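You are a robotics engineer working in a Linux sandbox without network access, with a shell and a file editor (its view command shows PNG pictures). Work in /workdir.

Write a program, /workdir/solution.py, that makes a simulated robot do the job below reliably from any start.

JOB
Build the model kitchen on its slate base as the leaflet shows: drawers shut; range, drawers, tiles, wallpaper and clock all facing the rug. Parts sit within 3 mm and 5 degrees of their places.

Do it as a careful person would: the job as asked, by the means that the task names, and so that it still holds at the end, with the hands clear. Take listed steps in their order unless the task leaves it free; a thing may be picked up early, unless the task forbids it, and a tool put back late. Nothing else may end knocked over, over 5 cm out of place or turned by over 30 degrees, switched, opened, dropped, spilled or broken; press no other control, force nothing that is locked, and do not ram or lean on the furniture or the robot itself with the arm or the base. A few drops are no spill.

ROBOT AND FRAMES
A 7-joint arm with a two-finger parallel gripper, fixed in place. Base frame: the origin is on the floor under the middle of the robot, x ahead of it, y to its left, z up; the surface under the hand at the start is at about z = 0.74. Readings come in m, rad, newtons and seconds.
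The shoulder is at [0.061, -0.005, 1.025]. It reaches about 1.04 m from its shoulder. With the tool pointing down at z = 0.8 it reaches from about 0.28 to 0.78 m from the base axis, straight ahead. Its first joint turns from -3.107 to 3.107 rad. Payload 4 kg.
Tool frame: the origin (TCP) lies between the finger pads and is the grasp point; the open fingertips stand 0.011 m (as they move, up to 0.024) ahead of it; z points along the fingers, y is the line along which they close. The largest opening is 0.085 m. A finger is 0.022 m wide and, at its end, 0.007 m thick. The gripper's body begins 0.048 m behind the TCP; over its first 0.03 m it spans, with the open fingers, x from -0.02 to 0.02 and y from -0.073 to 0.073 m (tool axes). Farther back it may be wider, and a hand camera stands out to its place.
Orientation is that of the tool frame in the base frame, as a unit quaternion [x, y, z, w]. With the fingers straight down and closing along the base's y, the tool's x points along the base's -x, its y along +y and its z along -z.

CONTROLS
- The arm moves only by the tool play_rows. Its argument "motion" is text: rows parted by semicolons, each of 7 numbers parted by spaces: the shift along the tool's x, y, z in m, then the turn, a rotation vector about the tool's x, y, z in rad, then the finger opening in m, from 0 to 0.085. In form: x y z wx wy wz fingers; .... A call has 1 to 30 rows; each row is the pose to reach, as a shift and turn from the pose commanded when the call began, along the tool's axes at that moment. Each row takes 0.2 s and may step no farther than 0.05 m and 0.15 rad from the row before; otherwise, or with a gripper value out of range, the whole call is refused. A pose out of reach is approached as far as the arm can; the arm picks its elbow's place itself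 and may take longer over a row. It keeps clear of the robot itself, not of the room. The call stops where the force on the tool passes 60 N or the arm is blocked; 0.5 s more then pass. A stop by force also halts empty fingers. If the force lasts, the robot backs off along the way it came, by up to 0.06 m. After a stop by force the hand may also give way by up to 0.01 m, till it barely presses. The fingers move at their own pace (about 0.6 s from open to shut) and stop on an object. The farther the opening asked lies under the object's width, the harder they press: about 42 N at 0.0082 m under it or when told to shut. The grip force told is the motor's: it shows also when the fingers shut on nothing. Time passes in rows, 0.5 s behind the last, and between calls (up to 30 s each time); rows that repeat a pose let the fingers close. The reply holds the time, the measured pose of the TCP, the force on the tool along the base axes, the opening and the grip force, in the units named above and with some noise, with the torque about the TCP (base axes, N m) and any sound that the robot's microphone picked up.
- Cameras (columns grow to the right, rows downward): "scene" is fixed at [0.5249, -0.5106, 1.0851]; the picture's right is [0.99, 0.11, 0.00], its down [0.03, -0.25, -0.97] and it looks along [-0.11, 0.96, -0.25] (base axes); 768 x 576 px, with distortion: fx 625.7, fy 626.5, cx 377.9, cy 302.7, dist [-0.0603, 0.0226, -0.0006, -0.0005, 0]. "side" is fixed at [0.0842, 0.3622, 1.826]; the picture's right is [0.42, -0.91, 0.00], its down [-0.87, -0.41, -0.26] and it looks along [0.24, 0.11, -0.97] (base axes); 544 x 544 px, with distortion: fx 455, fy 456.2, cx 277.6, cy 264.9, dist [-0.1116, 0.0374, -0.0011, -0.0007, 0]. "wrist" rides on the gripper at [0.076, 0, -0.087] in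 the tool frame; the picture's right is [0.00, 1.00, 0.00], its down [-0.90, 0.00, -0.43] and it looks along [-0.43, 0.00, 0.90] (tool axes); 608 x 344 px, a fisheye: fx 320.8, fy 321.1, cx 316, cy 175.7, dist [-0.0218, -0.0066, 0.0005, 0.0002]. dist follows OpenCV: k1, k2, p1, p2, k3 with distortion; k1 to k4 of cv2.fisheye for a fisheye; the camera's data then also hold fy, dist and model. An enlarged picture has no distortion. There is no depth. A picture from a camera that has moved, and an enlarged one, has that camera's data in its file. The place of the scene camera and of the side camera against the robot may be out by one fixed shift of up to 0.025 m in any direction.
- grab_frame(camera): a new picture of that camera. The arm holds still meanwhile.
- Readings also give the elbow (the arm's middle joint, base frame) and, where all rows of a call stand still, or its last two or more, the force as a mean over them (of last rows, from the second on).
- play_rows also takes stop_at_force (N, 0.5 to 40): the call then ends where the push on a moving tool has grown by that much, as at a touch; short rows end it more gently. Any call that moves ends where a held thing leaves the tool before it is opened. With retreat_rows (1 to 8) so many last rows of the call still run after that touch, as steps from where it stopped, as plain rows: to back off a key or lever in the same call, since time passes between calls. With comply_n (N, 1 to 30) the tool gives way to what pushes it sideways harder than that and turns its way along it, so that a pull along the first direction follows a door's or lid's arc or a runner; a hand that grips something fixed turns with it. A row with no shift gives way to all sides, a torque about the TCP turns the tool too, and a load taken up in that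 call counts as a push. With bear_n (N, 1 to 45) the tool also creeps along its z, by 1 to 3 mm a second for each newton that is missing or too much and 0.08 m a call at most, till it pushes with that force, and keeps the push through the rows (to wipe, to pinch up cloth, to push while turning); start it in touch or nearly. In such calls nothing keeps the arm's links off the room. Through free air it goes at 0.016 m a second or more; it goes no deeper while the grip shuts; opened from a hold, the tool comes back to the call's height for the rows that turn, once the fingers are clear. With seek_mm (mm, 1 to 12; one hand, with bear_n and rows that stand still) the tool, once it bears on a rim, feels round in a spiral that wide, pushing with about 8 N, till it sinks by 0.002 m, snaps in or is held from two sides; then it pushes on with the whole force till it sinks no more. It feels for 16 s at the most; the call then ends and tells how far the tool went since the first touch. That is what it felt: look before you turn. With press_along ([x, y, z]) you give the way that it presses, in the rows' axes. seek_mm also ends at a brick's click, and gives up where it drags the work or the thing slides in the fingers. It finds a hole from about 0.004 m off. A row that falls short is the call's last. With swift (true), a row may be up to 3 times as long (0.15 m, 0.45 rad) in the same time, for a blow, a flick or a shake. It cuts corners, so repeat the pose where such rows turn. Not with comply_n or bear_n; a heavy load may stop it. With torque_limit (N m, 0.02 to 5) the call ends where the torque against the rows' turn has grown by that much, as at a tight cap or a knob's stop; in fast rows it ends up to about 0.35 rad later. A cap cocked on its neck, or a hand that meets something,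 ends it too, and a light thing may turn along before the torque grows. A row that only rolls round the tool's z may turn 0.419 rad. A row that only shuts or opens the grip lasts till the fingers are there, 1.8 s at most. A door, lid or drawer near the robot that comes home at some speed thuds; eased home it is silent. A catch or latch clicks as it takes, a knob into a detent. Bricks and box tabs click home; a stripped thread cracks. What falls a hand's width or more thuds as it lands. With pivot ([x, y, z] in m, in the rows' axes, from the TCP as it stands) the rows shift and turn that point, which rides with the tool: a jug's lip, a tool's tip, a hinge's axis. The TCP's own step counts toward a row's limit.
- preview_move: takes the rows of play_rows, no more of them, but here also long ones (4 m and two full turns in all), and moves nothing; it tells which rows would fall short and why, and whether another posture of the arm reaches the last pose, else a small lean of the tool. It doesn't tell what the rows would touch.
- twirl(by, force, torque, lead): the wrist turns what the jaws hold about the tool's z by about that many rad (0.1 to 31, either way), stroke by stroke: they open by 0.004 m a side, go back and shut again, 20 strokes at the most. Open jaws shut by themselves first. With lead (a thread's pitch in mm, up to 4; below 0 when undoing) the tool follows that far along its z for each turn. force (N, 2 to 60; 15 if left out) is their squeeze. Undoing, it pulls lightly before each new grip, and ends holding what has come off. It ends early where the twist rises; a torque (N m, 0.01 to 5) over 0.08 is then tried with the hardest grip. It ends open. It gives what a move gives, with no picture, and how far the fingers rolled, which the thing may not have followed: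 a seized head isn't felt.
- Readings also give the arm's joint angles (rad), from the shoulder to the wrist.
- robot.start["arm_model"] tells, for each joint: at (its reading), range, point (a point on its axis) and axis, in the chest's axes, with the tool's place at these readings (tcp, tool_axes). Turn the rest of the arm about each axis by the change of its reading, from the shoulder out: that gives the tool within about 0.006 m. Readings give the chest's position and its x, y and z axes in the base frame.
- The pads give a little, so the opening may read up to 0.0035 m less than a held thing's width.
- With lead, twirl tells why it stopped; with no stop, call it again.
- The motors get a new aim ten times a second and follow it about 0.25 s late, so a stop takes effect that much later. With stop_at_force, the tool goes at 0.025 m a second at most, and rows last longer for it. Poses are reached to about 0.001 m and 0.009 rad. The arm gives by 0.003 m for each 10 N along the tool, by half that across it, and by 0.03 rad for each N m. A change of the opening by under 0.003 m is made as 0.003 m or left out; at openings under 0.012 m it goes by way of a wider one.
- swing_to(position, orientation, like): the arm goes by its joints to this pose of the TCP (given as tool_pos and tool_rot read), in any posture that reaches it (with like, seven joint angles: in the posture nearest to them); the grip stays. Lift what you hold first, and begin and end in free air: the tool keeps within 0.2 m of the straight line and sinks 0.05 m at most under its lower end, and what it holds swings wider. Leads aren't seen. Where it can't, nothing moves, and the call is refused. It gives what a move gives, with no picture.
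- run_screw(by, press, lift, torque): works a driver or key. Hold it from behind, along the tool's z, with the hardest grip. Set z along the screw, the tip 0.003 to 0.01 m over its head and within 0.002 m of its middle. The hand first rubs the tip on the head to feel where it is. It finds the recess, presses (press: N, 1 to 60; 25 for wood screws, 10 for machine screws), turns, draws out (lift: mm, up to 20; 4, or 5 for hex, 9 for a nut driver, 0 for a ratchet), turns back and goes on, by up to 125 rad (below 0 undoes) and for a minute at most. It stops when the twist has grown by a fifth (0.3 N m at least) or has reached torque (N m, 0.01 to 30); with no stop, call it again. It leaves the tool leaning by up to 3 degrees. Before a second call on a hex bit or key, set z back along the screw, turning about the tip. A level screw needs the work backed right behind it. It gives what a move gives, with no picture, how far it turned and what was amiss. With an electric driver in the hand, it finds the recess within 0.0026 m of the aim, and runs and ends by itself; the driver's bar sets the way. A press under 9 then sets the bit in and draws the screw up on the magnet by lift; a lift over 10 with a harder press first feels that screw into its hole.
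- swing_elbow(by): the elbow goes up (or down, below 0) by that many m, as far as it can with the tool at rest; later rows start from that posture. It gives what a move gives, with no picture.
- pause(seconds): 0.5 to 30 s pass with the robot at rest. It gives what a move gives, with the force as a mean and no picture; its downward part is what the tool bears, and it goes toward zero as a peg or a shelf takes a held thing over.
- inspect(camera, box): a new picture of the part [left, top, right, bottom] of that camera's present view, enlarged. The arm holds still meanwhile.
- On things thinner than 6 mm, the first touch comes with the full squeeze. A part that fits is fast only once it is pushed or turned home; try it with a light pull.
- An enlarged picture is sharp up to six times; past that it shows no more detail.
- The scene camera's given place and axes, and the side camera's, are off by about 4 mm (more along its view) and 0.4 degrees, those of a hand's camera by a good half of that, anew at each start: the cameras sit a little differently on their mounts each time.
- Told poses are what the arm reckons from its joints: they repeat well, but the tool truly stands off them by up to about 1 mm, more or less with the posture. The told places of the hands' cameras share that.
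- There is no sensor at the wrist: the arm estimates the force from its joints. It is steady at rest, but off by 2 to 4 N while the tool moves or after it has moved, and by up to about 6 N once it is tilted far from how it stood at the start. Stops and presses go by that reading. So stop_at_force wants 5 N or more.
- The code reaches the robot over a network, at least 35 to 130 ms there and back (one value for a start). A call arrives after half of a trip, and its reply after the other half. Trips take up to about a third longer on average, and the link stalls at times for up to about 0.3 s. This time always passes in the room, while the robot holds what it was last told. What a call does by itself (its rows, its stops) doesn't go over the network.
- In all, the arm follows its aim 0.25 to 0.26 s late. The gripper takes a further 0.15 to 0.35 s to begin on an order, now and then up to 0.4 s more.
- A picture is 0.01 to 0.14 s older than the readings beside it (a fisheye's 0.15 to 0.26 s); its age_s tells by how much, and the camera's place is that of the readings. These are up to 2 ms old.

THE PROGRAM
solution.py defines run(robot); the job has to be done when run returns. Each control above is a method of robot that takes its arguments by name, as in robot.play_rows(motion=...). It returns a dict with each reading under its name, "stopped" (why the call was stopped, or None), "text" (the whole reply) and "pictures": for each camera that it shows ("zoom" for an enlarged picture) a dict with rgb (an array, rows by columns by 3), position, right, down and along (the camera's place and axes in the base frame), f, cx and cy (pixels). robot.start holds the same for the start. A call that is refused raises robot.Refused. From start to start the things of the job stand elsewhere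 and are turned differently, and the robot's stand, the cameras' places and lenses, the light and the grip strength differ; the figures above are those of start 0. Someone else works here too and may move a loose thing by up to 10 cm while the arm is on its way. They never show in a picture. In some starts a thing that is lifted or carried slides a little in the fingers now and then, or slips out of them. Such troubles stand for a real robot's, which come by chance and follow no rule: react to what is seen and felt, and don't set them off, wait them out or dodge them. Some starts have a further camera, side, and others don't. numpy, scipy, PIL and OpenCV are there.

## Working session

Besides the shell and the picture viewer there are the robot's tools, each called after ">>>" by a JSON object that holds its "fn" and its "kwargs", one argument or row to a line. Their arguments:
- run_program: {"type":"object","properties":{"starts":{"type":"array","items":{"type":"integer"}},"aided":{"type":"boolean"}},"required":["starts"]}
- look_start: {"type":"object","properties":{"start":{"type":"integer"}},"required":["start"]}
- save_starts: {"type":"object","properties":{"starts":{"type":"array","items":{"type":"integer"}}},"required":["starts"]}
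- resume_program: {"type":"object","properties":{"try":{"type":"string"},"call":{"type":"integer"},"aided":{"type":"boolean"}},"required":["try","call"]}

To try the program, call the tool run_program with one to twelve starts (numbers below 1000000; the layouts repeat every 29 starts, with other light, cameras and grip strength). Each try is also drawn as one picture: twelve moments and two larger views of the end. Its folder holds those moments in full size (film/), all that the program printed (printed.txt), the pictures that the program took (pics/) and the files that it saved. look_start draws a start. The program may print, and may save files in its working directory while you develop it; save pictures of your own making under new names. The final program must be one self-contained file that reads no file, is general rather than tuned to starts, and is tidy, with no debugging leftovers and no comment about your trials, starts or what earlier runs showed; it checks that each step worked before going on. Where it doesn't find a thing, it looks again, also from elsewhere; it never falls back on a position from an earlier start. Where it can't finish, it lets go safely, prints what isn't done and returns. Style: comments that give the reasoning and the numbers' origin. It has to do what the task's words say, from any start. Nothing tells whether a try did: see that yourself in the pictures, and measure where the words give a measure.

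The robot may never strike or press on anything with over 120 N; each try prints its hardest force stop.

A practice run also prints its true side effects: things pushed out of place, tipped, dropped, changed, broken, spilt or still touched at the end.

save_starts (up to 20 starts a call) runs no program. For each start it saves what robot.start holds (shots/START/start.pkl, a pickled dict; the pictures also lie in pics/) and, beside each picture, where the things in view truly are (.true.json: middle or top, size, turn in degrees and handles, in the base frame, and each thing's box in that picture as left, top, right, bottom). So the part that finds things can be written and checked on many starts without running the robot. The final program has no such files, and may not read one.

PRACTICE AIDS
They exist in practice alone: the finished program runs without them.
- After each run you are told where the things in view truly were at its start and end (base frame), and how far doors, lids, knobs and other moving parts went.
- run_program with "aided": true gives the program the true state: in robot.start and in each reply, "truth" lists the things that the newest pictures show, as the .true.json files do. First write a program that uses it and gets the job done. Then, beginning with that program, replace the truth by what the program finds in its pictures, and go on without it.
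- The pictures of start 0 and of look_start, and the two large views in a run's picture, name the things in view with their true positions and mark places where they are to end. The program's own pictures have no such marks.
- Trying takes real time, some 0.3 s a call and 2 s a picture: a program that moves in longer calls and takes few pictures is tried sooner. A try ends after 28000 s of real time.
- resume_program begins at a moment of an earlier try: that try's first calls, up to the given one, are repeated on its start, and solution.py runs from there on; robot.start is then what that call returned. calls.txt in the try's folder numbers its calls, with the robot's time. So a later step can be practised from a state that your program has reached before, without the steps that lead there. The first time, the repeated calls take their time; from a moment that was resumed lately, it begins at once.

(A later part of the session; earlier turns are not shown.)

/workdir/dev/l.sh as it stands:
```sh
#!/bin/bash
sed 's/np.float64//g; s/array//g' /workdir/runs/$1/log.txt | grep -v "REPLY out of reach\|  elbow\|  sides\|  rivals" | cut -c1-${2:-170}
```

```bash
cd /workdir; dev/l.sh 046_start5 170 | awk '/^\[643\] === 5/,/^\[865\]/' | grep -v "hunt\|low way"; cat dev/vv.py; cat src/d_parts.py | sed -n 1,157p
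```

```text
[643] === 5 drawer
[664]   fit#83 drawer 0.70 850 [ 0.17 -0.85 -0.  ] 0.1 
[664]   fit#83 drawer 0.46 850 [ 0.13 -0.73  0.  ] 0.2 
[664]   marks 0.76
[664]   marks 0.21
[664]   fit#83 drawer 0.81 421 [ 0.4  -0.67 -0.  ] 0.3 
[664]   fit#83 scone board 0.83 188 [ 0.21 -0.46  0.  ] 0.0 
[664]   fit#83 clock 0.77 84 [ 0.38 -0.3  -0.  ] -0.7 
[664] plan drawer 0.75 [  0.   -21.5   21.97] [ 0.  0. -1.] 0.0636 0.0666
[669]   fit#84 drawer 0.88 435 [0.06 0.07 0.  ] 0.1 
[669]   fit#84 drawer 0.88 435 [0.06 0.07 0.  ] 0.1 
[672]   fit#85 drawer 0.81 430 [ 0.35 -0.01  0.  ] 0.1 
[672]   fit#85 drawer 0.82 865 [ 0.13 -0.    0.  ] 0.0 
[674]   fit#86 drawer 0.78 425 [-0.16  0.17  0.  ] 0.3 
[674]   fit#86 drawer 0.79 1290 [-0.02  0.03  0.  ] 0.0 
[676]   gripped 54.8 54.6 37.2 [-0.03 -0.57  0.19]
[677]   fit#87 drawer 0.78 415 [-0.82 -0.74  0.  ] -0.2 
[688]   held#88 0.79
[689]   fit#89 carcass 0.80 167 [-0.05  0.31  0.  ] 0.1 
[691]   held#90 0.68
[692]   fit#91 carcass 0.77 328 [-0.13  0.09  0.  ] -0.0 
[694]   held#92 0.66
[695]   fit#93 carcass 0.76 483 [-0.05  0.01  0.  ] -0.0 
[697]   fit#94 carcass 0.68 176 [-0.17 -0.24  0.  ] -0.0 
[697]   inside 0.003 [ 0.69 -0.1   0.26] [-0.36  0.57 -0.2 ]
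[700]   fit#95 carcass 0.61 213 [-0.14  0.07  0.  ] 0.6 
[700]   inside 0.009 [-0.47 -0.23  0.56] [-0.65 -0.52 -0.92]
[702]   fit#96 carcass 0.72 280 [ 0.25 -0.14  0.  ] 0.4 
[702]   inside 0.023 [ 0.43  0.24 -0.33] [-0.93 -0.62 -0.2 ]
[708]   fit#97 drawer 0.35 258 [-0.65 -0.09 -0.  ] 1.7 
[708] TROUBLE the drawer has not stayed in the carcass
[712] UNFOLD [0.323, 0.405, -0.255, 2.323, 0.307, -0.086, -0.059]
[771] === 5 drawer
[825]   fit#106 drawer 0.77 527 [ 0.02 -0.23  0.18] -0.0 
[825]   fit#106 drawer 0.45 605 [-0.93 -1.04  0.21] 0.1 
[825]   marks 0.64
[825]   marks 0.28
[825] stage drawer 0.68 [ 0.   -0.17 -0.98] 0 [-0.    0.21  0.98] [0. 0. 1.]
[836]   fit#107 drawer 0.96 216 [-0.03  0.67  1.  ] 0.2 
[836]   fit#107 drawer 0.96 216 [-0.03  0.67  1.  ] 0.2 
[838]   fit#108 drawer 0.93 170 [-0.1  -0.32 -0.1 ] 0.1 
[838]   fit#108 drawer 0.93 385 [0.11 0.02 0.41] 0.1 
[841]   fit#109 drawer 0.97 57 [ 0.19  0.21 -0.03] -0.0 
[841]   fit#109 drawer 0.92 443 [-0.03 -0.06 -0.28] 0.0 
[843]   gripped 54.8 54.6 32.0 [-0.02 -0.45 -0.17]
[844]   fit#110 drawer 0.93 57 [-1.29  0.84 -0.09] -0.6 
[856]   held#111 0.07
[856] TROUBLE the drawer does not show in the fingers
[857] let down drawer
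[862]   REPLY stopped in row 14 the force on the tool changed by as much as was asked; the commanded pose now lies on the row's line, as far along as the tool got
[862]   short stopped in row 14: the force on the tool changed by as much as was asked; the commanded pose now lies on the row's line, as far along as the tool got [0.01 
[865] TROUBLE the drawer has been let down as it hung
# usage: vv.py run:idx run:idx ...  plain montage over runs
exec(open('/workdir/dev/lib.py').read())
K={k.name:k for k in list(globals().values()) if isinstance(k,Kind)}
ims=[]; C={}; A=[a for a in sys.argv[1:] if ':' in a]; n=len(A)
for a in A:
    r,i=a.split(':'); r=r.replace('_','_start'); L=C[r]=C.get(r) or loadlog(r); l=L['pics'][int(i)]
    v=viewof(L,int(i)); items={n:(K[n].shape,T) for n,T in l.get('fits',[])} if 'f' in sys.argv else {}
    im=draw(v,list(items.values()),crop=False,size=700 if n<=4 else 480 if n<=9 else 360,dot=12); cv2.putText(im,f"{a} {l['tag']}",(5,20),0,.6,(0,0,255),2); ims.append(im)
mont(ims,2 if n<=4 else 3 if n<=9 else 4)


# ---------------------------------------------------------------- the kit, as measured in pictures
# Each part has its origin under its middle, x along its width and its front towards -y.

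def band(x0, x1, y0, y1, bright=True):
    """The long edges of a stripe painted on the plane z = 0."""
    corners = [(x0, y0, 0), (x1, y0, 0), (x1, y1, 0), (x0, y1, 0)][::1 if bright else -1]
    return [(a, b, EZ) for a, b in zip(corners, corners[1:] + corners[:1]) if np.abs(np.subtract(a, b)).max() > 3]


def ring(x, y, r, bright):
    a = np.linspace(0, 2 * np.pi, 33)[::1 if bright else -1]
    corners = np.c_[x + r * np.cos(a), y + r * np.sin(a), 0 * a]
    return [(p, q, EZ) for p, q in zip(corners, corners[1:])]


def hole(x, r):
    """The dark mouth of a hole in the underside."""
    return [(p, q, -EZ) for p, q, _ in ring(x, 0, r, True)]


def peg(x, y, z, height, radius):
    return lathe([(radius, z), (radius, z + height - 2.5), (0.72 * radius, z + height)], x, y, 12)


BASE_HEIGHT = 22 * MM
PEG_ROW, TILE_SLOT, WALL_SLOT = 13.2, 43.55, 63.5


def base_shape():
    """The base, with its origin on top: two slots, the joints of the slates and the rug's rings."""
    paint = band(-125.6, 125.6, WALL_SLOT - 3.8, WALL_SLOT + 3.8, False) + band(-95.7, 95.7, TILE_SLOT - 3.25, TILE_SLOT + 3.25, False)
    for y, x0, x1 in ((24.6, -130, 130), (-8.4, -130, 130), (-41.4, -130, -15), (-41.4, 48, 130)):
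        paint += band(x0, x1, y - 0.74, y + 0.74)
    for first, y0, y1 in ((-83.2, 27, 34), (-110, -6, 22), (-83.2, -39, -10), (-110, -72, -44)):
        for x in np.arange(first, 130, 50.93):
            if y0 > -10 or not -15 < x < 48:
                paint += band(x - 0.74, x + 0.74, y0, y1)
    for k in range(7):
        paint += ring(16, -44.7, 26.5 - 3 * k, k % 2 == 0)
    pegs = [peg(s * x, PEG_ROW, 0, 7, r) for x, r in ((40.4, 4.2), (81, 3.2), (113, 3.2)) for s in (1, -1)]
    return Shape([box(-134.8, 134.8, -74.4, 74.4, -BASE_HEIGHT / MM, 0)] + pegs, paint, 4)


def carcass_shape():
    sides = [box(-29, -25.5, -23.5, 23.5, 0, 68.6), box(25.5, 29, -23.5, 23.5, 0, 68.6), box(-25.5, 25.5, 20.5, 23.5, 0, 68.6)]
    boards = [box(-25.5, 25.5, -23.5, 20.5, *z) for z in ((0, 9.1), (26.1, 28.6), (45.6, 48.1), (65.1, 68.6))]
    return Shape(sides + boards + [peg(x, -2.3, 68.6, 4.4, 3) for x in (-16, 16)])


def drawer_shape():
    return Shape([box(-27.3, 27.3, -23.5, -19.5, 0, 17.2), box(-24.6, -21.6, -19.5, 23.5, 0, 15.7), box(21.6, 24.6, -19.5, 23.5, 0, 15.7),
                  box(-21.6, 21.6, 20.5, 23.5, 0, 15.7), box(-21.6, 21.6, -19.5, 20.5, 0, 2)])


def range_shape():
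    """A block with three pegs on top; five bright handles stand off its front."""
    front = pose((0, -25.2, 0), turn(EX * np.pi / 2))
    handles = [band(x - 4.6, x + 4.6, z - 1.2, z + 1.2) for x, z in ((-51.7, 50), (35.8, 50), (-51.7, 22.3), (-2.8, 22.3), (35.8, 22.3))]
    return Shape([box(-66.2, 66.2, -23.8, 25.5, 0, 71.3)] + [peg(x, 0.2, 71.3, 5.5, 3) for x in (-42, 6.2, 45.2)],
                 [(*apply(front, (a, b)), -EY) for a, b, _ in sum(handles, [])], 3)


def mantel_shape():
    return Shape([box(-101, 101, -9.9, 9.9, 14, 17.3), box(-99, 99, -7.5, 7.5, 0, 14), box(55.2, 65.2, -2.3, 2.3, 17.3, 22.2),
                  peg(-64.9, 0, 17.3, 5.4, 2.7), peg(-19.7, 0, 17.3, 5.4, 2.7)], step=3)


def clock_shape():
    """A drum on a foot; only the front has the dark dial."""
    a = np.arange(25) * np.pi / 12
    dial = np.c_[12 * np.cos(a), np.full(25, -6), 20.9 - 12 * np.sin(a)]
    drum = lathe([(14.1, -5.9), (14.1, 5.9)])[:, [0, 2, 1]] + [0, 0, 20.9]
    return Shape([drum, box(-10.9, 10.9, -6.85, 6.85, 0, 8.2)], [(p, q, -EY) for p, q in zip(dial, dial[1:])])


def leaflet_shape():
    """An A3 sheet with a printed frame, leaning back over its foot plate; the origin is under its lower edge."""
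    sheet = pose((0, 0, 5), turn(EX * 60 * DEG))
    frame = band(-201.5, -200.5, 7, 250, False) + band(200.5, 201.5, 7, 250, False) + band(-201, 201, 6.8, 7.8, False)
    return Shape([apply(sheet, box(-210, 210, 0, 300, -3, 0)), box(-203, 203, 10, 192, 0, 4)],
                 [(*apply(sheet, (a, b)), sheet[:3, 2]) for a, b, _ in frame], 8)


class Kind:
    """A sort of thing: its shape, its tones against the table's, and how often it looks the same in a turn."""

    def __init__(self, name, shape, colours=(0, 0, 0), turns=1):
        self.name, self.shape, self.colours, self.turns = name, shape, np.atleast_2d(colours), turns
        self.upright = flat(0, 0, -shape.lo[2])

    def marks(self):
        """The edges that tell its front from its back: those that a half turn does not bring onto others."""
        p = self.shape.p
        return self.shape.weighted(1 * ((cKDTree(p * [-1, -1, 1]).query(p)[0] > 2.6 * MM) | self.shape.bright.any(1)))

    def rests(self):
        """The ways in which it can lie on a level surface, from upright to upside down."""
        faces, middle, poses = ConvexHull(self.shape.corners).equations, self.shape.middle, [self.upright]
        for down in {ROUND: (EY,), 2: (EY, EX), 1: (EY, -EY, EX, -EX)}[self.turns] + (EZ,):
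            # It lies on the face of its hull that is under its middle.
            *normal, offset = min(faces[faces[:, :3] @ down > 0.1], key=lambda f: -(f[:3] @ middle + f[3]) / (f[:3] @ down))
            R = Rotation.align_vectors([-EZ, np.cross(down, EZ) + EX * down[2]], [normal, np.cross(down, EZ) + EX * down[2]], [1e3, 1])[0].as_matrix()
            poses.append(pose(-(R @ middle) * [1, 1, 0] - EZ * offset, R))
        return poses


ROUND = 0
BASE = Kind("base", base_shape(), (-0.3, 0, -0.05))
CARCASS = Kind("carcass", carcass_shape(), (-0.14, 0.28, 0.31))
DRAWER = Kind("drawer", drawer_shape(), (-0.22, 0.15, 0.11))
WORKTOP = Kind("worktop", Shape([box(-28.9, 28.9, -25.4, 25.4, 0, 7.6)], hole(-16, 3.5) + hole(16, 3.5)), (-0.67, -0.03, -0.09), 2)
RANGE = Kind("range", range_shape(), [(-0.66, -0.08, -0.1), (-0.9, -0.6, -0.15)])
SCONES = Kind("scone board", Shape([lathe([(17, 0), (17, 9.5)])], hole(0, 3.7), vague=[lathe([(13.5, 9.5), (12.5, 18)], sides=12)]), (-0.3, 0.29, 0.26), ROUND)
LID = Kind("hotplate lid", Shape([lathe([(15, 0), (15, 4)]), lathe([(15.5, 4), (15.5, 9.1), (12, 10), (7, 10.7), (1, 11)])], hole(0, 3.7)),
           (0, 0.02, 0.04), ROUND)
TILES = Kind("tile panel", Shape([box(-95, 95, -3, 3, 0, 130)], step=4))
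MANTEL = Kind("mantel", mantel_shape(), (-0.12, 0.22, 0.3))
PLANT = Kind("plant", Shape([lathe([(7.9, 0), (9.5, 15.8)])], hole(0, 3.3), vague=[lathe([(5, 15.8), (9, 26), (4, 35)], sides=12)]),
             [(-0.7, -0.1, 0.06), (-0.4, 0.65, 0.13), (-0.8, -0.45, 0.16)], ROUND)
VASE = Kind("vase", Shape([lathe([(6.9, 0), (9.4, 5), (9.1, 12.3), (3.55, 18.3)]), lathe([(3.55, 18.3), (3.55, 21)])], hole(0, 3.3)),
            (-0.35, -0.6, -0.23), ROUND)
CLOCK = Kind("clock", clock_shape(), (-0.14, 0.23, 0.38))
WALL = Kind("wallpaper wall", Shape([box(-124.5, 124.5, -3.5, 3.5, 0, 196)], step=4))
RACK = Kind("rack", Shape([box(-90, 90, *y, 0, 23.5) for y in ((-19, -4), (4, 38), (46, 61))], step=4))
# The two panels stand in the rack's slots, whose floors are 5 mm up; the wall leans back a little.
IN_RACK = {TILES: flat(0, 0, 5 * MM), WALL: pose((0, 42 * MM, 5 * MM), turn(EX * -1.5 * DEG))}
FULL_RACK = Kind("full rack", Shape([solid / MM for solid in RACK.shape.solids]
                                    + [apply(T, kind.shape.corners) / MM for kind, T in IN_RACK.items()], step=6), (-0.2, 0, 0))
LEAFLET = Kind("leaflet", leaflet_shape(), (0.1, -0.02, -0.05))
STAND = Kind("scene camera", Shape([box(-80, 80, -80, 80, -350, 80)], step=20))  # with room to spare
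# The spares of another job lie beside the kit; the nuts look much like the lids.
NUT = Kind("nut", Shape([lathe([(12.4, 0), (12.4, 8), (10.7, 14), (6.2, 18.5), (1, 20)])]), (0.05, 0.02, 0.03), ROUND)
HINGE = Kind("hinge", Shape([box(-12, 12, -62, 62, 0, 10), box(-17, 17, 56, 80, 0, 30)], step=4), (-0.65, -0.29, -0.08))

# Large things first: what is found is ruled out as a place for the smaller ones.
STOCK = {RANGE: 1, CARCASS: 2, MANTEL: 1, DRAWER: 6, WORKTOP: 2, HINGE: 2, SCONES: 1, VASE: 1, PLANT: 1, CLOCK: 1, LID: 2, NUT: 4}

# Where the pads may pinch: the closing axis and the block between them (mm). The first is the best;
# the last ones are for parts that are hard to reach or have fallen over.
PINCHES = {
    CARCASS: [(EX, box(-29, 29, -8, 8, 46, 66)), (EY, box(-8, 8, -23.5, 23.5, 45, 68)), (EX, box(-29, 29, -8, 8, 60, 68)),
              (EY, box(-8, 8, -23.5, 23.5, 61, 68)), (EX, box(-29, 29, -8, 8, 8, 28)), (EY, box(-8, 8, -23.5, 23.5, 2, 28))],
    DRAWER: [(EX, box(-27.3, 27.3, -23.5, -19.5, 2, 16)), (EY, box(-8, 8, -23.5, 23.5, 2, 15)), (EX, box(-24.6, 24.6, -4, 12, 2, 15))],
    WORKTOP: [(EX, box(-28.9, 28.9, -8, 8, 2, 7.6)), (EY, box(-8, 8, -25.4, 25.4, 2, 7.6))],
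    RANGE: [(EY, box(x - 8, x + 8, -25.2, 25.5, *z)) for z in ((48, 70), (62, 70), (8, 30)) for x in (0, -35, 35)]
           + [(EZ, box(x - 8, x + 8, -15, 15, 0, 71.3)) for x in (-18, 26)],
    SCONES: [(EX, box(-17, 17, -3, 3, 2, 9.5))],
    LID: [(EX, box(-15.5, 15.5, -3, 3, 3, 9))],
    MANTEL: [(EY, box(x - 8, x + 8, -9.9, 9.9, 5, 17.3)) for x in (0, -40, 40, -80, 80)] + [(EZ, box(2, 18, -7, 7, 0, 17.3))],
    PLANT: [(EX, box(-9.5, 9.5, -3, 3, 10, 15.8))],  # a cone creeps up the pads, so it starts near their tips
    VASE: [(EX, box(-9.4, 9.4, -3, 3, 4, 12))],
    CLOCK: [(EY, box(-8, 8, -6.85, 6.85, 2, 8.2)), (EX, box(-14.1, 14.1, -5, 5, 17, 25))],
}
```

```bash
cd /workdir; python3 dev/vv.py f 046_5:96 046_5:97 046_5:105 046_5:106 046_5:109 046_5:111; dev/l.sh 046_start5 170 | awk '/^\[2057\]/,/^\[2179\]/' | grep -v "hunt\|low way"
```

```text
[2057]   fit#267 drawer 0.70 850 [-0.37 -0.36 -0.  ] -0.1 
[2057]   fit#267 drawer 0.51 850 [0.08 0.99 0.  ] -0.2 
[2057]   marks 0.74
[2057]   marks 0.32
[2057]   fit#267 hotplate lid 0.61 290 [ 0.24 -0.06 -0.  ] -0.0 
[2057] plan drawer 0.44 [  0.   -24.01  23.57] [ 0.   -0.17 -0.98] 0.0746 0.0666
[2059]   fit#268 drawer 0.85 434 [ 0.19 -0.15 -0.  ] 0.0 
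[2059]   fit#268 drawer 0.85 434 [ 0.19 -0.15 -0.  ] 0.0 
[2062]   fit#269 drawer 0.82 423 [-0.21 -0.01  0.  ] -0.0 
[2062]   fit#269 drawer 0.83 857 [-0.11 -0.01  0.  ] 0.0 
[2065]   fit#270 drawer 0.76 415 [-0.11 -0.09  0.  ] -0.1 
[2065]   fit#270 drawer 0.80 1273 [-0.03 -0.02  0.  ] -0.0 
[2067]   gripped 54.8 54.6 31.9 [ 0.18  1.65 -0.66]
[2068]   fit#271 drawer 0.64 402 [1.32 0.7  0.  ] 0.9 
[2080]   held#272 0.66
[2082]   fit#273 carcass 0.84 138 [0.07 0.35 0.  ] -0.1 
[2083]   held#274 0.67
[2084]   fit#275 carcass 0.82 297 [-0.   -0.16  0.  ] 0.0 
[2086]   held#276 0.65
[2088]   fit#277 carcass 0.78 471 [-0.05 -0.07  0.  ] -0.0 
[2090]   fit#278 carcass 0.61 175 [1.8  1.02 0.  ] 0.4 
[2090]   inside 0.003 [-0.31 -0.67  0.3 ] [-2.37 -0.25  1.36]
[2090] TROUBLE the drawer caught on the carcass
[2104]   held#279 0.73
[2106]   held#280 0.77
[2108]   lowered [-0.35  0.11  0.48] [0.03 0.67 0.68]
[2114]   fit#282 drawer 0.73 864 [0.12 0.39 0.  ] -0.1 
[2116] === 7 drawer
[2137]   fit#284 drawer 0.66 815 [-0.01  0.3   0.  ] 0.1 
[2137]   fit#284 drawer 0.59 815 [-0.25 -0.84 -0.  ] 0.3 
[2137]   marks 0.45
[2137]   marks 0.67
[2137]   fit#284 hotplate lid 0.80 241 [-0.17 -0.33 -0.  ] -0.0 
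[2137] stage drawer 0.37 [ 0.  0. -1.] 0 [-0. -0.  1.] [0. 0. 1.]
[2144]   fit#285 drawer 0.71 423 [0.24 1.52 0.  ] -0.5 
[2144]   fit#285 drawer 0.71 423 [0.24 1.52 0.  ] -0.5 
[2146]   fit#286 drawer 0.67 412 [-0.48 -0.46 -0.  ] 0.6 
[2146]   fit#286 drawer 0.65 835 [-0.13 -0.27  0.  ] -0.2 
[2148]   fit#287 drawer 0.66 406 [-0.17 -0.26  0.  ] 0.5 
[2148]   fit#287 drawer 0.66 1241 [-0.04 -0.11  0.  ] 0.2 
[2150]   gripped 46.9 47.0 37.1 [ 0.54  0.98 -0.41]
[2151]   fit#288 drawer 0.69 382 [-0.5  -0.46  0.  ] -0.7 
[2166]   held#289 0.45
[2169]   held#290 0.45
[2169] TROUBLE the drawer does not show in the fingers
[2171] let down drawer
[2179] TROUBLE the drawer has been let down as it hung
```

View /workdir/view/a.png

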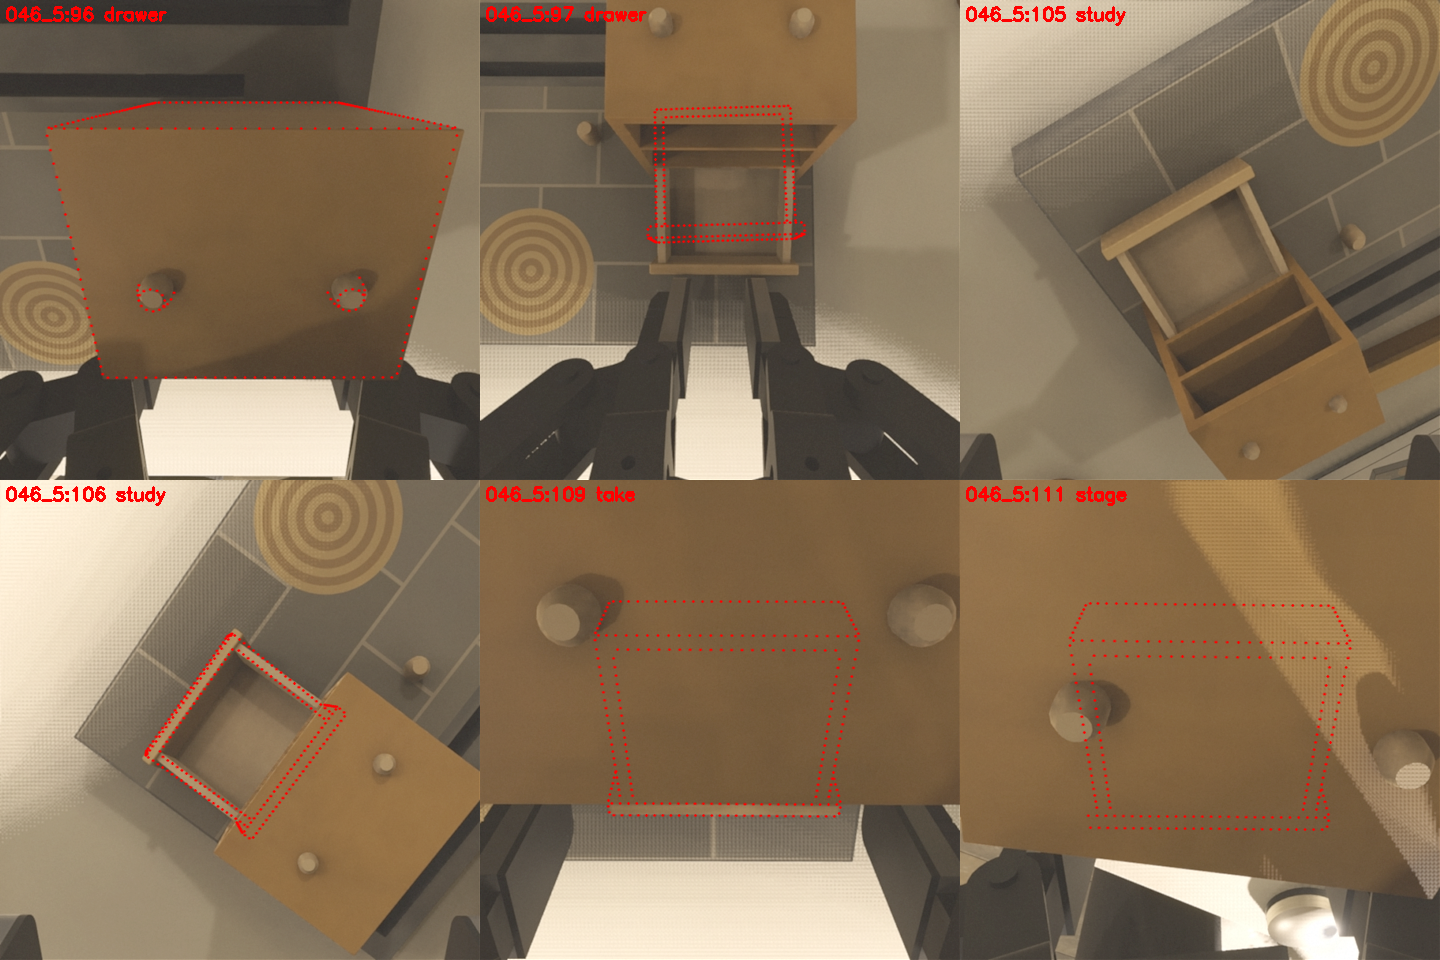

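```bash
cd /workdir; python3 dev/vv.py f 046_5:270 046_5:271 046_5:276 046_5:279 046_5:282 046_5:283 046_5:284 046_5:288 046_5:289
```

```text
(no output)
```

View /workdir/view/a.png

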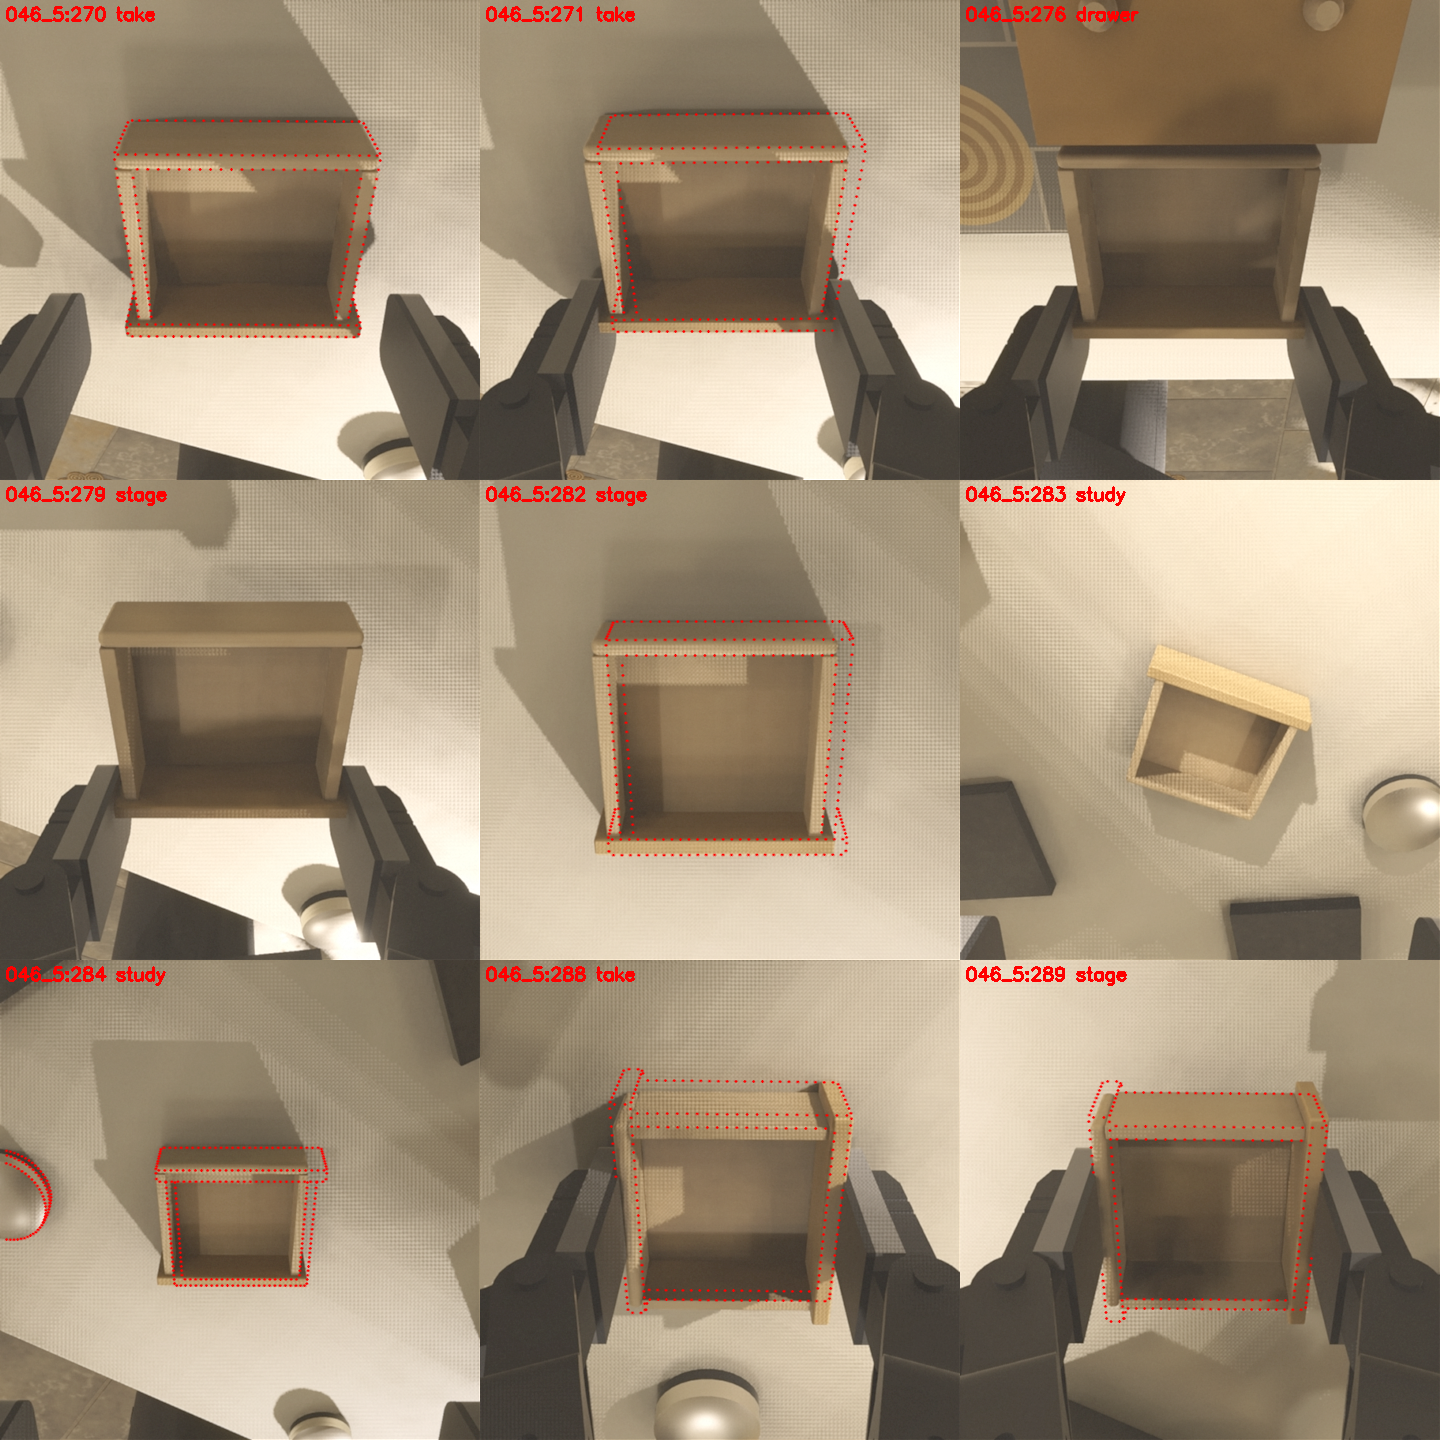

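```bash
cd /workdir; dev/l.sh 046_start7 200 | grep -B6 -A3 "cannot unfold" | head -60; cat src/b_arm.py
```

```text
[1152]   swing refused
[1153]   REPLY stops so far 2
[1153]   swing refused
[1154]   REPLY stops so far 2
[1154]   swing refused
[1156]   REPLY stops so far 2
[1156] TROUBLE the arm cannot unfold
[1157]   REPLY stops so far 2
[1158]   REPLY stops so far 2
[1158]   REPLY stops so far 2
--
[1514]   swing refused
[1515]   REPLY stops so far 3
[1515]   swing refused
[1516]   REPLY stops so far 3
[1516]   swing refused
[1516]   REPLY stops so far 3
[1516] TROUBLE the arm cannot unfold
[1518]   REPLY stops so far 3
[1518]   REPLY stops so far 3
[1519]   REPLY stops so far 3
--
[1524]   swing refused
[1525]   REPLY stops so far 4
[1525]   swing refused
[1526]   REPLY stops so far 4
[1526]   swing refused
[1526]   REPLY stops so far 4
[1526] TROUBLE the arm cannot unfold
[1528]   REPLY stops so far 4
[1528]   REPLY stops so far 4
[1529]   REPLY stops so far 4


# ---------------------------------------------------------------- the arm and its hand

TABLE = 0.740
# Link lengths as robot.start["arm_model"] gives them: upper arm, forearm, wrist to TCP.
SHOULDER = np.array([0.06, 0.0, 1.0247])
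UPPER_ARM, FOREARM, HAND = 0.4208, 0.3143, 0.3095
REACH = 0.722  # of the wrist; leaves the elbow bent by 20 degrees, clear of the stretched posture
WIDE_OPEN = 0.085
DOWN = np.diag([1.0, -1.0, -1.0])  # fingers straight down, camera towards +x
CAMERA = pose((0.076, 0, -0.087), turn(EY * -0.4444) @ turn(EZ * np.pi / 2))  # in the tool frame


def joints(T):
    """Joint angles for a tool pose with the elbow at its highest; None where the arm cannot go."""
    w = T[:3, 3] - HAND * T[:3, 2] - SHOULDER
    d = np.linalg.norm(w)
    if d > REACH or np.hypot(w[0], w[1]) < 0.23 or d < 0.27:
        return None
    q1 = np.arctan2(w[1], w[0])
    q4 = np.arccos((d * d - UPPER_ARM ** 2 - FOREARM ** 2) / (2 * UPPER_ARM * FOREARM))
    q2 = np.arccos(w[2] / d) - np.arctan2(FOREARM * np.sin(q4), UPPER_ARM + FOREARM * np.cos(q4))
    W = (turn(EZ * q1) @ turn(EY * (q2 + q4))).T @ T[:3, :3]
    q5, q6, q7 = -np.arctan2(W[1, 2], W[0, 2]), np.arccos(np.clip(W[2, 2], -1, 1)), -np.arctan2(-W[2, 1], W[2, 0])
    # Joint 6 ends at 2.04 and joint 7 at 3.05. The shoulder would flip over near q2 = 0, and the wrist
    # where the hand does not bend down from the forearm.
    if q2 < 0.05 or q6 * np.cos(q5) < 0.3 or q6 > 1.97 or abs(q7) > 2.95:
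        return None
    return np.array([q1, q2, 0.0, q4, q5, q6, q7])


def fingertip(opening):
    """How far the fingertips stand ahead of the TCP: they swing on links 57 mm long."""
    return 0.0243 - 0.965 * (0.0569 - np.sqrt(0.05715 ** 2 - (opening / 2 - 0.005) ** 2))


def prism(x, outline):
    """A (y, z) outline drawn out from -x to x."""
    return np.array([(s * x, y, z) for s in (1, -1) for y, z in outline], float)


@functools.lru_cache(None)
def hand_shape(millimetres):
    """Fingers, linkage, body, camera and last arm link at that opening, as measured in pictures."""
    y, tip = millimetres / 2, fingertip(millimetres * MM) / MM
    crank_y, crank_z = np.interp(millimetres, (0, 30, 85), (62, 67, 70)), -np.interp(millimetres, (0, 30, 85), (63, 70, 90))
    finger = [prism(11, [(y, tip), (y + 7, tip), (y + 7, tip - 37.5), (y, tip - 37.5)]),
              prism(7.5, [(y + 7, tip - 6), (y + 13.5, tip - 7), (y + 17, tip - 38), (y + 7, tip - 38)]),
              prism(14, [(y + 5, tip - 38), (y + 14, tip - 33), (y + 31, tip - 41), (crank_y, crank_z),
                         (crank_y, crank_z - 14), (35, -105), (10, -60)]),
              prism(19.5, [(y + 3, tip - 49), (y + 16, tip - 46), (28, -75), (6, -62)])]
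    body = [box(-20, 20, -36, 36, -100, -48), lathe([(39, -150), (39, -92)], sides=10),
            lathe([(47, -370), (47, -150)], sides=10), box(-55, -30, -18, 18, -120, -80),
            box(32, 77, -43, 43, -162, -137)]
    camera = box(35, 98, -18, 18, -120, -80)
    seen = finger + [f * [1, -1, 1] for f in finger] + body[:1]
    return Shape(seen + body[1:] + [camera], step=5), Shape(seen, step=50)


def hand(opening):
    return hand_shape(round(opening / MM))[0]


class Arm:
    """The robot's calls in terms of tool poses in the base frame."""

    def __init__(self, robot):
        self.robot, self.lens = robot, robot.start["pictures"]["wrist"]
        self.mount = np.eye(4)  # where the wrist camera truly sits, against its told place
        self.offset = np.zeros(3)  # of the camera's told place against the tool's; up to 1 mm
        self.tag = ""  # DEV
        self.note(robot.start)
        self.aim, self.grip, self.stop = self.tool, WIDE_OPEN, None

    def note(self, reply):
        self.reply, self.opening = reply, reply["opening"]
        self.tool = pose(reply["tool_pos"] + self.offset, Rotation.from_quat(reply["tool_rot"]).as_matrix())
        self.force = np.array(reply.get("mean force", reply["wrist_force"]))
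        for key in set(reply) - KNOWN:  # DEV
            log("  REPLY", key, reply[key])  # DEV

    def pause(self, seconds=0.5):
        self.note(self.robot.pause(seconds=seconds))

    def follow(self, poses, stride=0.035, pressing=False, **options):
        """Goes through the poses in straight lines; tells whether it got to the end.

        Rows count from the commanded pose, so that is tracked here; only after a stop, or where
        the arm could not reach, is it taken anew from the readings. An arm that meets something
        gives like a spring and keeps its aim; a pressing one is meant to.
        """
        rows, last = [], self.aim
        for T in poses:
            far, angle = apart(last, T)
            count = int(max(1, np.ceil(far / stride), np.ceil(angle / 0.12)))
            rows += [between(last, T, (k + 1) / count) for k in range(count)]
            last = T
        # 16 rows keep a call's turn under 2 rad, where rotation vectors still step evenly.
        for first in range(0, len(rows), 16):
            steps = [inv(self.aim) @ T for T in rows[first:first + 16]]
            motion = ";".join(" ".join(f"{v:.6f}" for v in (*D[:3, 3], *turn_of(D), self.grip)) for D in steps)
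            self.note(self.robot.play_rows(motion=motion, **options))
            end = self.aim @ steps[-1]
            self.aim, self.stop = pose(end[:3, 3], turn(turn_of(end))), self.reply["stopped"]
            if self.stop or not (pressing or self.arrived()):
                log("  short", self.stop, np.round(apart(self.tool, self.aim), 4), self.force)  # DEV
                reached = not self.stop and "short by" not in self.reply["text"]
                self.pause()
                if self.stop or not self.arrived():
                    sprung = reached and np.linalg.norm(self.force) > 3.5
                    self.aim, self.stop = self.aim if sprung else self.tool, self.stop or "short of its aim"
                    return False
        return True

    def arrived(self):
        far, angle = apart(self.tool, self.aim)
        return far < 4 * MM and angle < 0.03

        self.grip = float(np.clip(opening, 0, WIDE_OPEN))
        self.note(self.robot.play_rows(motion=f"0 0 0 0 0 0 {self.grip:.4f}"))

    def pixel(self, X):
        """Where points show in the fisheye picture."""
        Y = apply(inv(self.tool @ CAMERA), X)
        r = np.maximum(np.hypot(Y[..., 0], Y[..., 1]), 1e-9)
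        angle = np.arctan2(r, Y[..., 2])
        return (self.lens["f"] * angle / r)[..., None] * Y[..., :2] + [self.lens["cx"], self.lens["cy"]]

    def picture(self, X=None, half=1.0):
        """An enlarged picture of what lies within `half` (m) of the point X, or of the middle."""
        self.pause()  # the picture is 0.2 s old, and the arm takes a while over its last millimetre
        size = np.array(self.lens["rgb"].shape[1::-1])
        middle, span = size / 2, size[1] / 2
        if X is not None:
            far = np.linalg.norm(X - apply(self.tool, CAMERA[:3, 3]))
            span = np.clip(self.lens["f"] * np.arctan(half / far), size[1] / 10, span)
            middle = np.clip(self.pixel(X), span, size - span)
        reply = self.robot.inspect(camera="wrist", box=[int(round(v)) for v in (*(middle - span), *(middle + span))])
        view = View(reply["pictures"]["zoom"], self.mount, self.opening)
        SAVED.append(dict(tag=self.tag, pic=view.picture, opening=self.opening))  # DEV
        # Poses are counted as the camera's places are, so that what is seen can be aimed at.
        shift = view.tool[:3, 3] - self.tool[:3, 3]
        self.offset, self.aim, self.tool = self.offset + shift, moved(self.aim, shift), view.tool
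        return view


def polar(T):
    """A tool pose as bearing, radius, height, lean (two numbers) and roll, seen from the shoulder."""
    x, y, _ = T[:3, 3] - SHOULDER
    bearing = np.arctan2(y, x)
    R = turn(EZ * -bearing) @ T[:3, :3]
    lean = unit(np.cross(-EZ, R[:, 2])) * np.arccos(np.clip(-R[2, 2], -1, 1))
    return np.array([bearing, np.hypot(x, y), T[2, 3], lean[0], lean[1], yaw_of(turn(-lean) @ R)])


def from_polar(c):
    R = turn(EZ * c[0]) @ turn([c[3], c[4], 0]) @ turn(EZ * c[5]) @ DOWN
    return pose((SHOULDER[0] + c[1] * np.cos(c[0]), SHOULDER[1] + c[1] * np.sin(c[0]), c[2]), R)
```

```bash
cd /workdir; dev/l.sh 046_start7 260 | grep -v "stops so far" | awk '/^\[11[34][0-9]\]/,/^\[117[0-9]\]/' | head -40;  dev/l.sh 046_start7 200 | grep "UNFOLD"; grep -n "swing_to" runs/046_start7/calls.txt | cut -c1-330 | sed -n 1,14p; cat src/e_world.py | sed -n 60,216p
```

```text
[1147]   REPLY stopped in row 7 the arm was blocked (arm near the robot's body); the commanded pose is now the measured one
[1147]   short stopped in row 7: the arm was blocked (arm near the robot's body); the commanded pose is now the measured one [0.02 0.07] [-0.1  0.1 -0.3]
[1148] STOP [1.667, 0.593, 0.03, 1.517, -0.073, 0.848, 1.497] [ 1.7   0.54  0.    1.63 -0.    0.72  1.42] [ 1.71  0.55  0.91  0.   -0.25  1.41] ((0.020296663142637925), (0.0748073387632495))
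[1148] look skipped: the arm stopped (stopped in row 7: the arm was blocked (arm near the robot's body); the commanded pose is now the measured one)
[1150]   swing refused
[1152]   swing refused
[1153]   swing refused
[1154]   swing refused
[1156] TROUBLE the arm cannot unfold
[1197] hunt#188 worktop 0.83 -> 0.82 [-302.76 -116.4   -18.2 ] up [-0.  0.  1.]
[1197] === 9 worktop
[1221]   fit#192 worktop 0.90 524 [0.06 0.01 0.  ] 0.0 
[1221]   fit#192 hotplate lid 0.81 333 [ 0.66 -0.07 -0.  ] 0.0 
[1221] plan worktop 0.89 [ 0.    0.   22.71] [ 0.  0. -1.] 0.0708 0.0628
[1224]   fit#193 worktop 0.91 263 [-0.27 -0.07  0.  ] -0.0 
[1224]   fit#193 worktop 0.91 263 [-0.27 -0.07  0.  ] -0.0 
[1226]   fit#194 worktop 0.92 254 [-0.07 -0.15  0.  ] 0.0 
[1226]   fit#194 worktop 0.91 517 [-0.04 -0.07  0.  ] 0.0 
[1228]   fit#195 worktop 0.92 251 [ 0.09 -0.03  0.  ] 0.0 
[1228]   fit#195 worktop 0.91 768 [ 0.03 -0.01  0.  ] 0.0 
[1229]   gripped 50.7 50.8 18.1 [-1.51 -1.52  1.39]
[1230]   fit#196 worktop 0.90 214 [-0.34  0.62  0.  ] 0.1 
[1231]   low way (51, (0.0))
[1247]   held#197 0.21
[1247] SLID 0.87 [0.11 0.08 3.3 ] [-0.01  0.41 -0.02]
[1249]   fit#198 carcass 0.82 106 [ 0.71 -0.19  0.  ] 0.2 
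[1251]   held#199 0.88
[1252]   fit#200 carcass 0.84 204 [ 0.1 -0.   0. ] -0.1 
[1254]   held#201 0.87
[1255]   fit#202 carcass 0.86 301 [-0.05 -0.1   0.  ] -0.1 
[1257]   feel [0. 0. 0.] [0.28 0.19 0.45] [ 0.36 -0.21  1.61]
[1263]   fit#204 worktop 0.94 428 [ 0.36 -0.23  0.  ] 0.5 
[1263] BUILT 9 worktop [0.34 0.22 0.  ] 0.5
[1263] CHECKPOINT 9 970
[1263] === 10 range
[1277]   fit#206 range 0.76 1293 [-0.02  1.01  0.  ] 0.7 
[1277]   fit#206 range 0.69 1290 [-0.02  1.07  0.  ] 0.7 
[1277]   marks 0.81
[1277]   marks 0.23
[1277] plan range 0.97 [35.    0.15 65.93] [ 0.  0. -1.] 0.0597 0.0627
[510] UNFOLD [1.318, 0.463, -0.29, 2.232, -1.682, -0.483, 1.026]
[882] UNFOLD [0.012, 1.171, -1.684, 2.477, 1.759, 1.417, -1.794]
[957] UNFOLD [0.908, 0.257, 0.021, 2.478, -0.407, -0.12, 0.312]
[1034] UNFOLD [1.141, 0.188, 0.29, 2.459, 0.469, -0.026, -0.559]
3:3 6.3 s swing_to
375:375 523.0 s swing_to
650:650 890.5 s swing_to
718:718 962.9 s swing_to
787:787 1038.4 s swing_to
1728:1728 2244.7 s swing_to
1870:1870 2416.8 s swing_to
        return world

    def bodies(self, *but):
        return [thing.body for thing in self.things if thing not in but]

    def clearance(self, bodies, limit, but=()):
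        """The least gap between these bodies and the other things, or `limit` if all are wider."""
        others = self.bodies(*but)
        centres = np.array([apply(T, shape.middle) for shape, T in others]).reshape(-1, 3)
        radii = np.array([shape.radius for shape, _ in others])
        for shape, T in bodies:
            corners = apply(T, shape.corners)
            limit = min(limit, *(((corners - point) @ normal).min() for normal, point in self.fences.values()), np.inf)
            away = np.linalg.norm(centres - centres.clip(corners.min(0), corners.max(0)), axis=1) - radii
            for k in np.flatnonzero(away < max(limit, 0)):
                limit = gap(shape, T, *others[k], limit)
        return limit

    def route(self, start, goal, load, floor, but=()):
        """Legs of tool poses that take the load (shapes with their poses in the tool frame) to the goal.

        Legs are straight in polar numbers, so they curve round the robot. Trees of legs grow from
        both ends, first upwards, until a free leg joins them.
        """
        def at(T):
            return [(shape, T @ G) for shape, G in load]

        ends = np.array([unwound(start), unwound(goal)])
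        tight = np.array([self.clearance(at(T), CRUISE_MARGIN, but) for T in (start, goal)]) - MM
        low = np.array([lowest(at(T)) for T in (start, goal)]) - 2 * MM

        def leg(a, b):
            count = int(np.linalg.norm((b - a) * SWEEP) / 0.012) + 1
            return a + (b - a) * (np.arange(1, count + 1) / count)[:, None]

        def free(a, b):
            for c in self.random.permutation(leg(a, b)):
                # Where an end is tight or low, the way may be so too, but only close to that end.
                T, gone = from_polar(c), np.linalg.norm((c - ends) * SWEEP, axis=1)
                margin = min(CRUISE_MARGIN, *(tight + 0.1 * gone))
                if joints(T) is None and gone[0] > 0.03 or lowest(at(T)) < min(floor, *(low + 0.3 * gone)):
                    return False
                if self.clearance(at(T), margin, but) < margin:
                    return False
            return True

        trees = [[ends[0]]], [[ends[1]]]
        way = list(ends) if free(*ends) else None
        for k in range(1500 * (way is None)):
            mine, theirs = trees[k % 2], trees[1 - k % 2]
            some = [mine[j] for j in self.random.integers(len(mine), size=5)]
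            if k < 12:
                path, step = mine[0], np.array([0, 0, 0.04 * (1 + k // 2), 0, 0, 0])
            elif k % 6 < 4:  # short steps climb out of a narrow place
                path, step = max(some, key=lambda path: min(path[-1][2], 1.05)), [0, 0, 0.02, 0, 0, 0] + self.random.normal(0, 0.012, 6) / SWEEP
            else:
                path, easy = some[0], np.r_[some[0][-1][0], 0.5, 1.05, 0, 0, some[0][-1][5]]
                step = self.random.random(6) * (easy - path[-1]) + self.random.normal(0, 0.08 * self.random.random(), 6) / SWEEP
            path = path + [path[-1] + step]
            if free(*path[-2:]):
                mine.append(path)
                near = sorted(theirs, key=lambda other: np.linalg.norm((other[-1] - path[-1]) * SWEEP))[:6]
                other = next((other for other in near if free(path[-1], other[-1])), None)
                if other is not None:
                    way = (path + other[::-1])[::1 - 2 * (k % 2)]
                    break
        if way is None:
            raise Trouble("no free way")
        legs = []
        while len(way) > 1:
            k = next(k for k in range(len(way) - 1, 0, -1) if k == 1 or free(way[0], way[k]))
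            legs.append([from_polar(c) for c in leg(way[0], way[k])[::-2][::-1]])
            way = way[k:]
        return legs

    def inland(self, X):
        """How far the points are from where the table may end."""
        return -(X[..., :2] @ self.table[:, :2].T + self.table[:, 2]).max(-1)

    def harm(self, X, radius):
        """A measure of the harm done if a thing of that radius falls at these points: on other things, or off the table."""
        harm = 1 + 30 * np.clip(1 - (self.inland(X) - radius) / 0.08, 0, 2) ** 2
        for shape, T in self.bodies():
            corners = apply(T, shape.corners)
            sides = ConvexHull(corners[:, :2]).equations
            away = (X[..., :2] @ sides[:, :2].T + sides[:, 2]).max(-1) - radius
            height = min(corners[:, 2].max() - TABLE, 0.15)
            harm += (3 + 60 * height) * np.clip(1 - away / (0.01 + 0.4 * height), 0, 1)
        return harm

    def low_route(self, start, goal, load, floor, wanted):
        """Tool poses that keep the last shape of the load low, and over bare table where that can be done.

        Many ways round two corners are graded from above; the best is then raised wherever it is not free.
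        """
        def at(T):
            return [(shape, T @ G) for shape, G in load]

        shape, hold = load[-1]
        a, b = (apply(T @ hold, shape.middle) for T in (start, goal))
        ends, (first, last) = np.array([unwound(start), unwound(goal)]), np.linspace(a, b, 4)[1:3]
        bends = self.random.normal(size=(400, 2, 3)) * [1, 1, 0] * np.linspace(0, 0.12, 400)[:, None, None] + [first, last]
        corners = np.concatenate([np.tile(a, (400, 1, 1)), bends, np.tile(b, (400, 1, 1))], 1)
        lengths = np.linalg.norm(np.diff(corners[..., :2], axis=1), axis=2) + 1e-6
        harm = self.harm(np.linspace(corners[:, :-1], corners[:, 1:], 15), min(shape.radius, 0.04)).mean(0)
        tight = np.array([self.clearance(at(T), wanted) for T in (start, goal)]) - MM
        yaw = np.sum((ends[1] - ends[0])[[0, 5]])
        for k, level in itertools.product(np.argsort(np.sum(harm * lengths, 1))[:12], (True, False)):
            gone = np.r_[0, np.cumsum(lengths[k])]
            shares = np.linspace(0, 1, int(np.hypot(gone[-1], np.linalg.norm((ends[1] - ends[0])[3:] * SWEEP[3:])) / 0.012) + 3)
            way = []
            for s in shares:
                X = np.array([np.interp(s * gone[-1], gone, corners[k, :, j]) for j in range(3)])
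                # Turning about the upright keeps the load level; where the arm cannot do that, its own lean counts.
                T = spin(EZ * s * yaw) @ between(start, spin(EZ * -yaw) @ goal, s) if level else from_polar(ends[0] + s * (ends[1] - ends[0]))
                T = moved(T, X - apply(T @ hold, shape.middle))
                T = moved(T, EZ * (floor - lowest(at(T))))
                margin = min(wanted, *(tight + 0.1 * gone[-1] * np.array([s, 1 - s])))
                while T[2, 3] < 1.3 and self.clearance(at(T), margin) < margin:
                    T = moved(T, EZ * 5 * MM)
                way.append(T)
            # Each step is made at the height of its higher end, and rising begins ahead of time.
            z = np.array([T[2, 3] for T in way])
            z[[0, -1]] = start[2, 3], goal[2, 3]
            z = (z - 0.025 * np.maximum(np.abs(np.subtract.outer(*[np.arange(len(z))] * 2)) - 1, 0)).max(1)
            way = [moved(T, EZ * (height - T[2, 3])) for T, height in zip(way, z)]
            if all(joints(T) is not None for T in way[1:]):
                return way + [goal]
        return None

    def viewpoint(self, points, far, towards, start, floor, but=()):
        """A free tool pose that shows the points from about `far` away, in about the direction `towards`."""
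        X = points.mean(0)
        axes = turn(EZ * polar(pose(X))[0]) @ GAZE_AXES
        cost = np.arccos(np.clip(axes @ SIGHT @ -unit(towards), -1, 1))
        cost += 0.08 * np.abs(GAZES[:, 5] - polar(start)[5]) + 0.15 * np.hypot(GAZES[:, 3], GAZES[:, 4])
        stretches = 1.12 ** np.arange(8)
        cost = cost[:, None] + np.log(stretches)
        best, least = None, np.inf
        for k, j in zip(*np.unravel_index(np.argsort(cost, axis=None), cost.shape)):
            if cost[k, j] > min(least, 2.5):
                break
            eye = X - axes[k] @ SIGHT * far * stretches[j]
            T = pose(eye - axes[k] @ CAMERA[:3, 3], axes[k])
            bodies = [(hand(WIDE_OPEN), T)]
            # With the elbow bent by more than 2.2 rad the arm comes near the robot's body.
            if T[2, 3] < floor or (q := joints(T)) is None or q[3] > 2.2 or lowest(bodies) < floor:
                continue
            if self.clearance(bodies, 2 * CRUISE_MARGIN) > 1.5 * CRUISE_MARGIN:
                hidden = np.zeros(len(points), bool)
                for shape, U in self.bodies(*but):
                    hidden |= shape.hides(apply(inv(U), points), apply(inv(U), eye))
                if cost[k, j] + 2 * hidden.mean() < least:
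                    best, least = T, cost[k, j] + 2 * hidden.mean()
        if best is None:
            raise Trouble("no place to look from")
        return best
```

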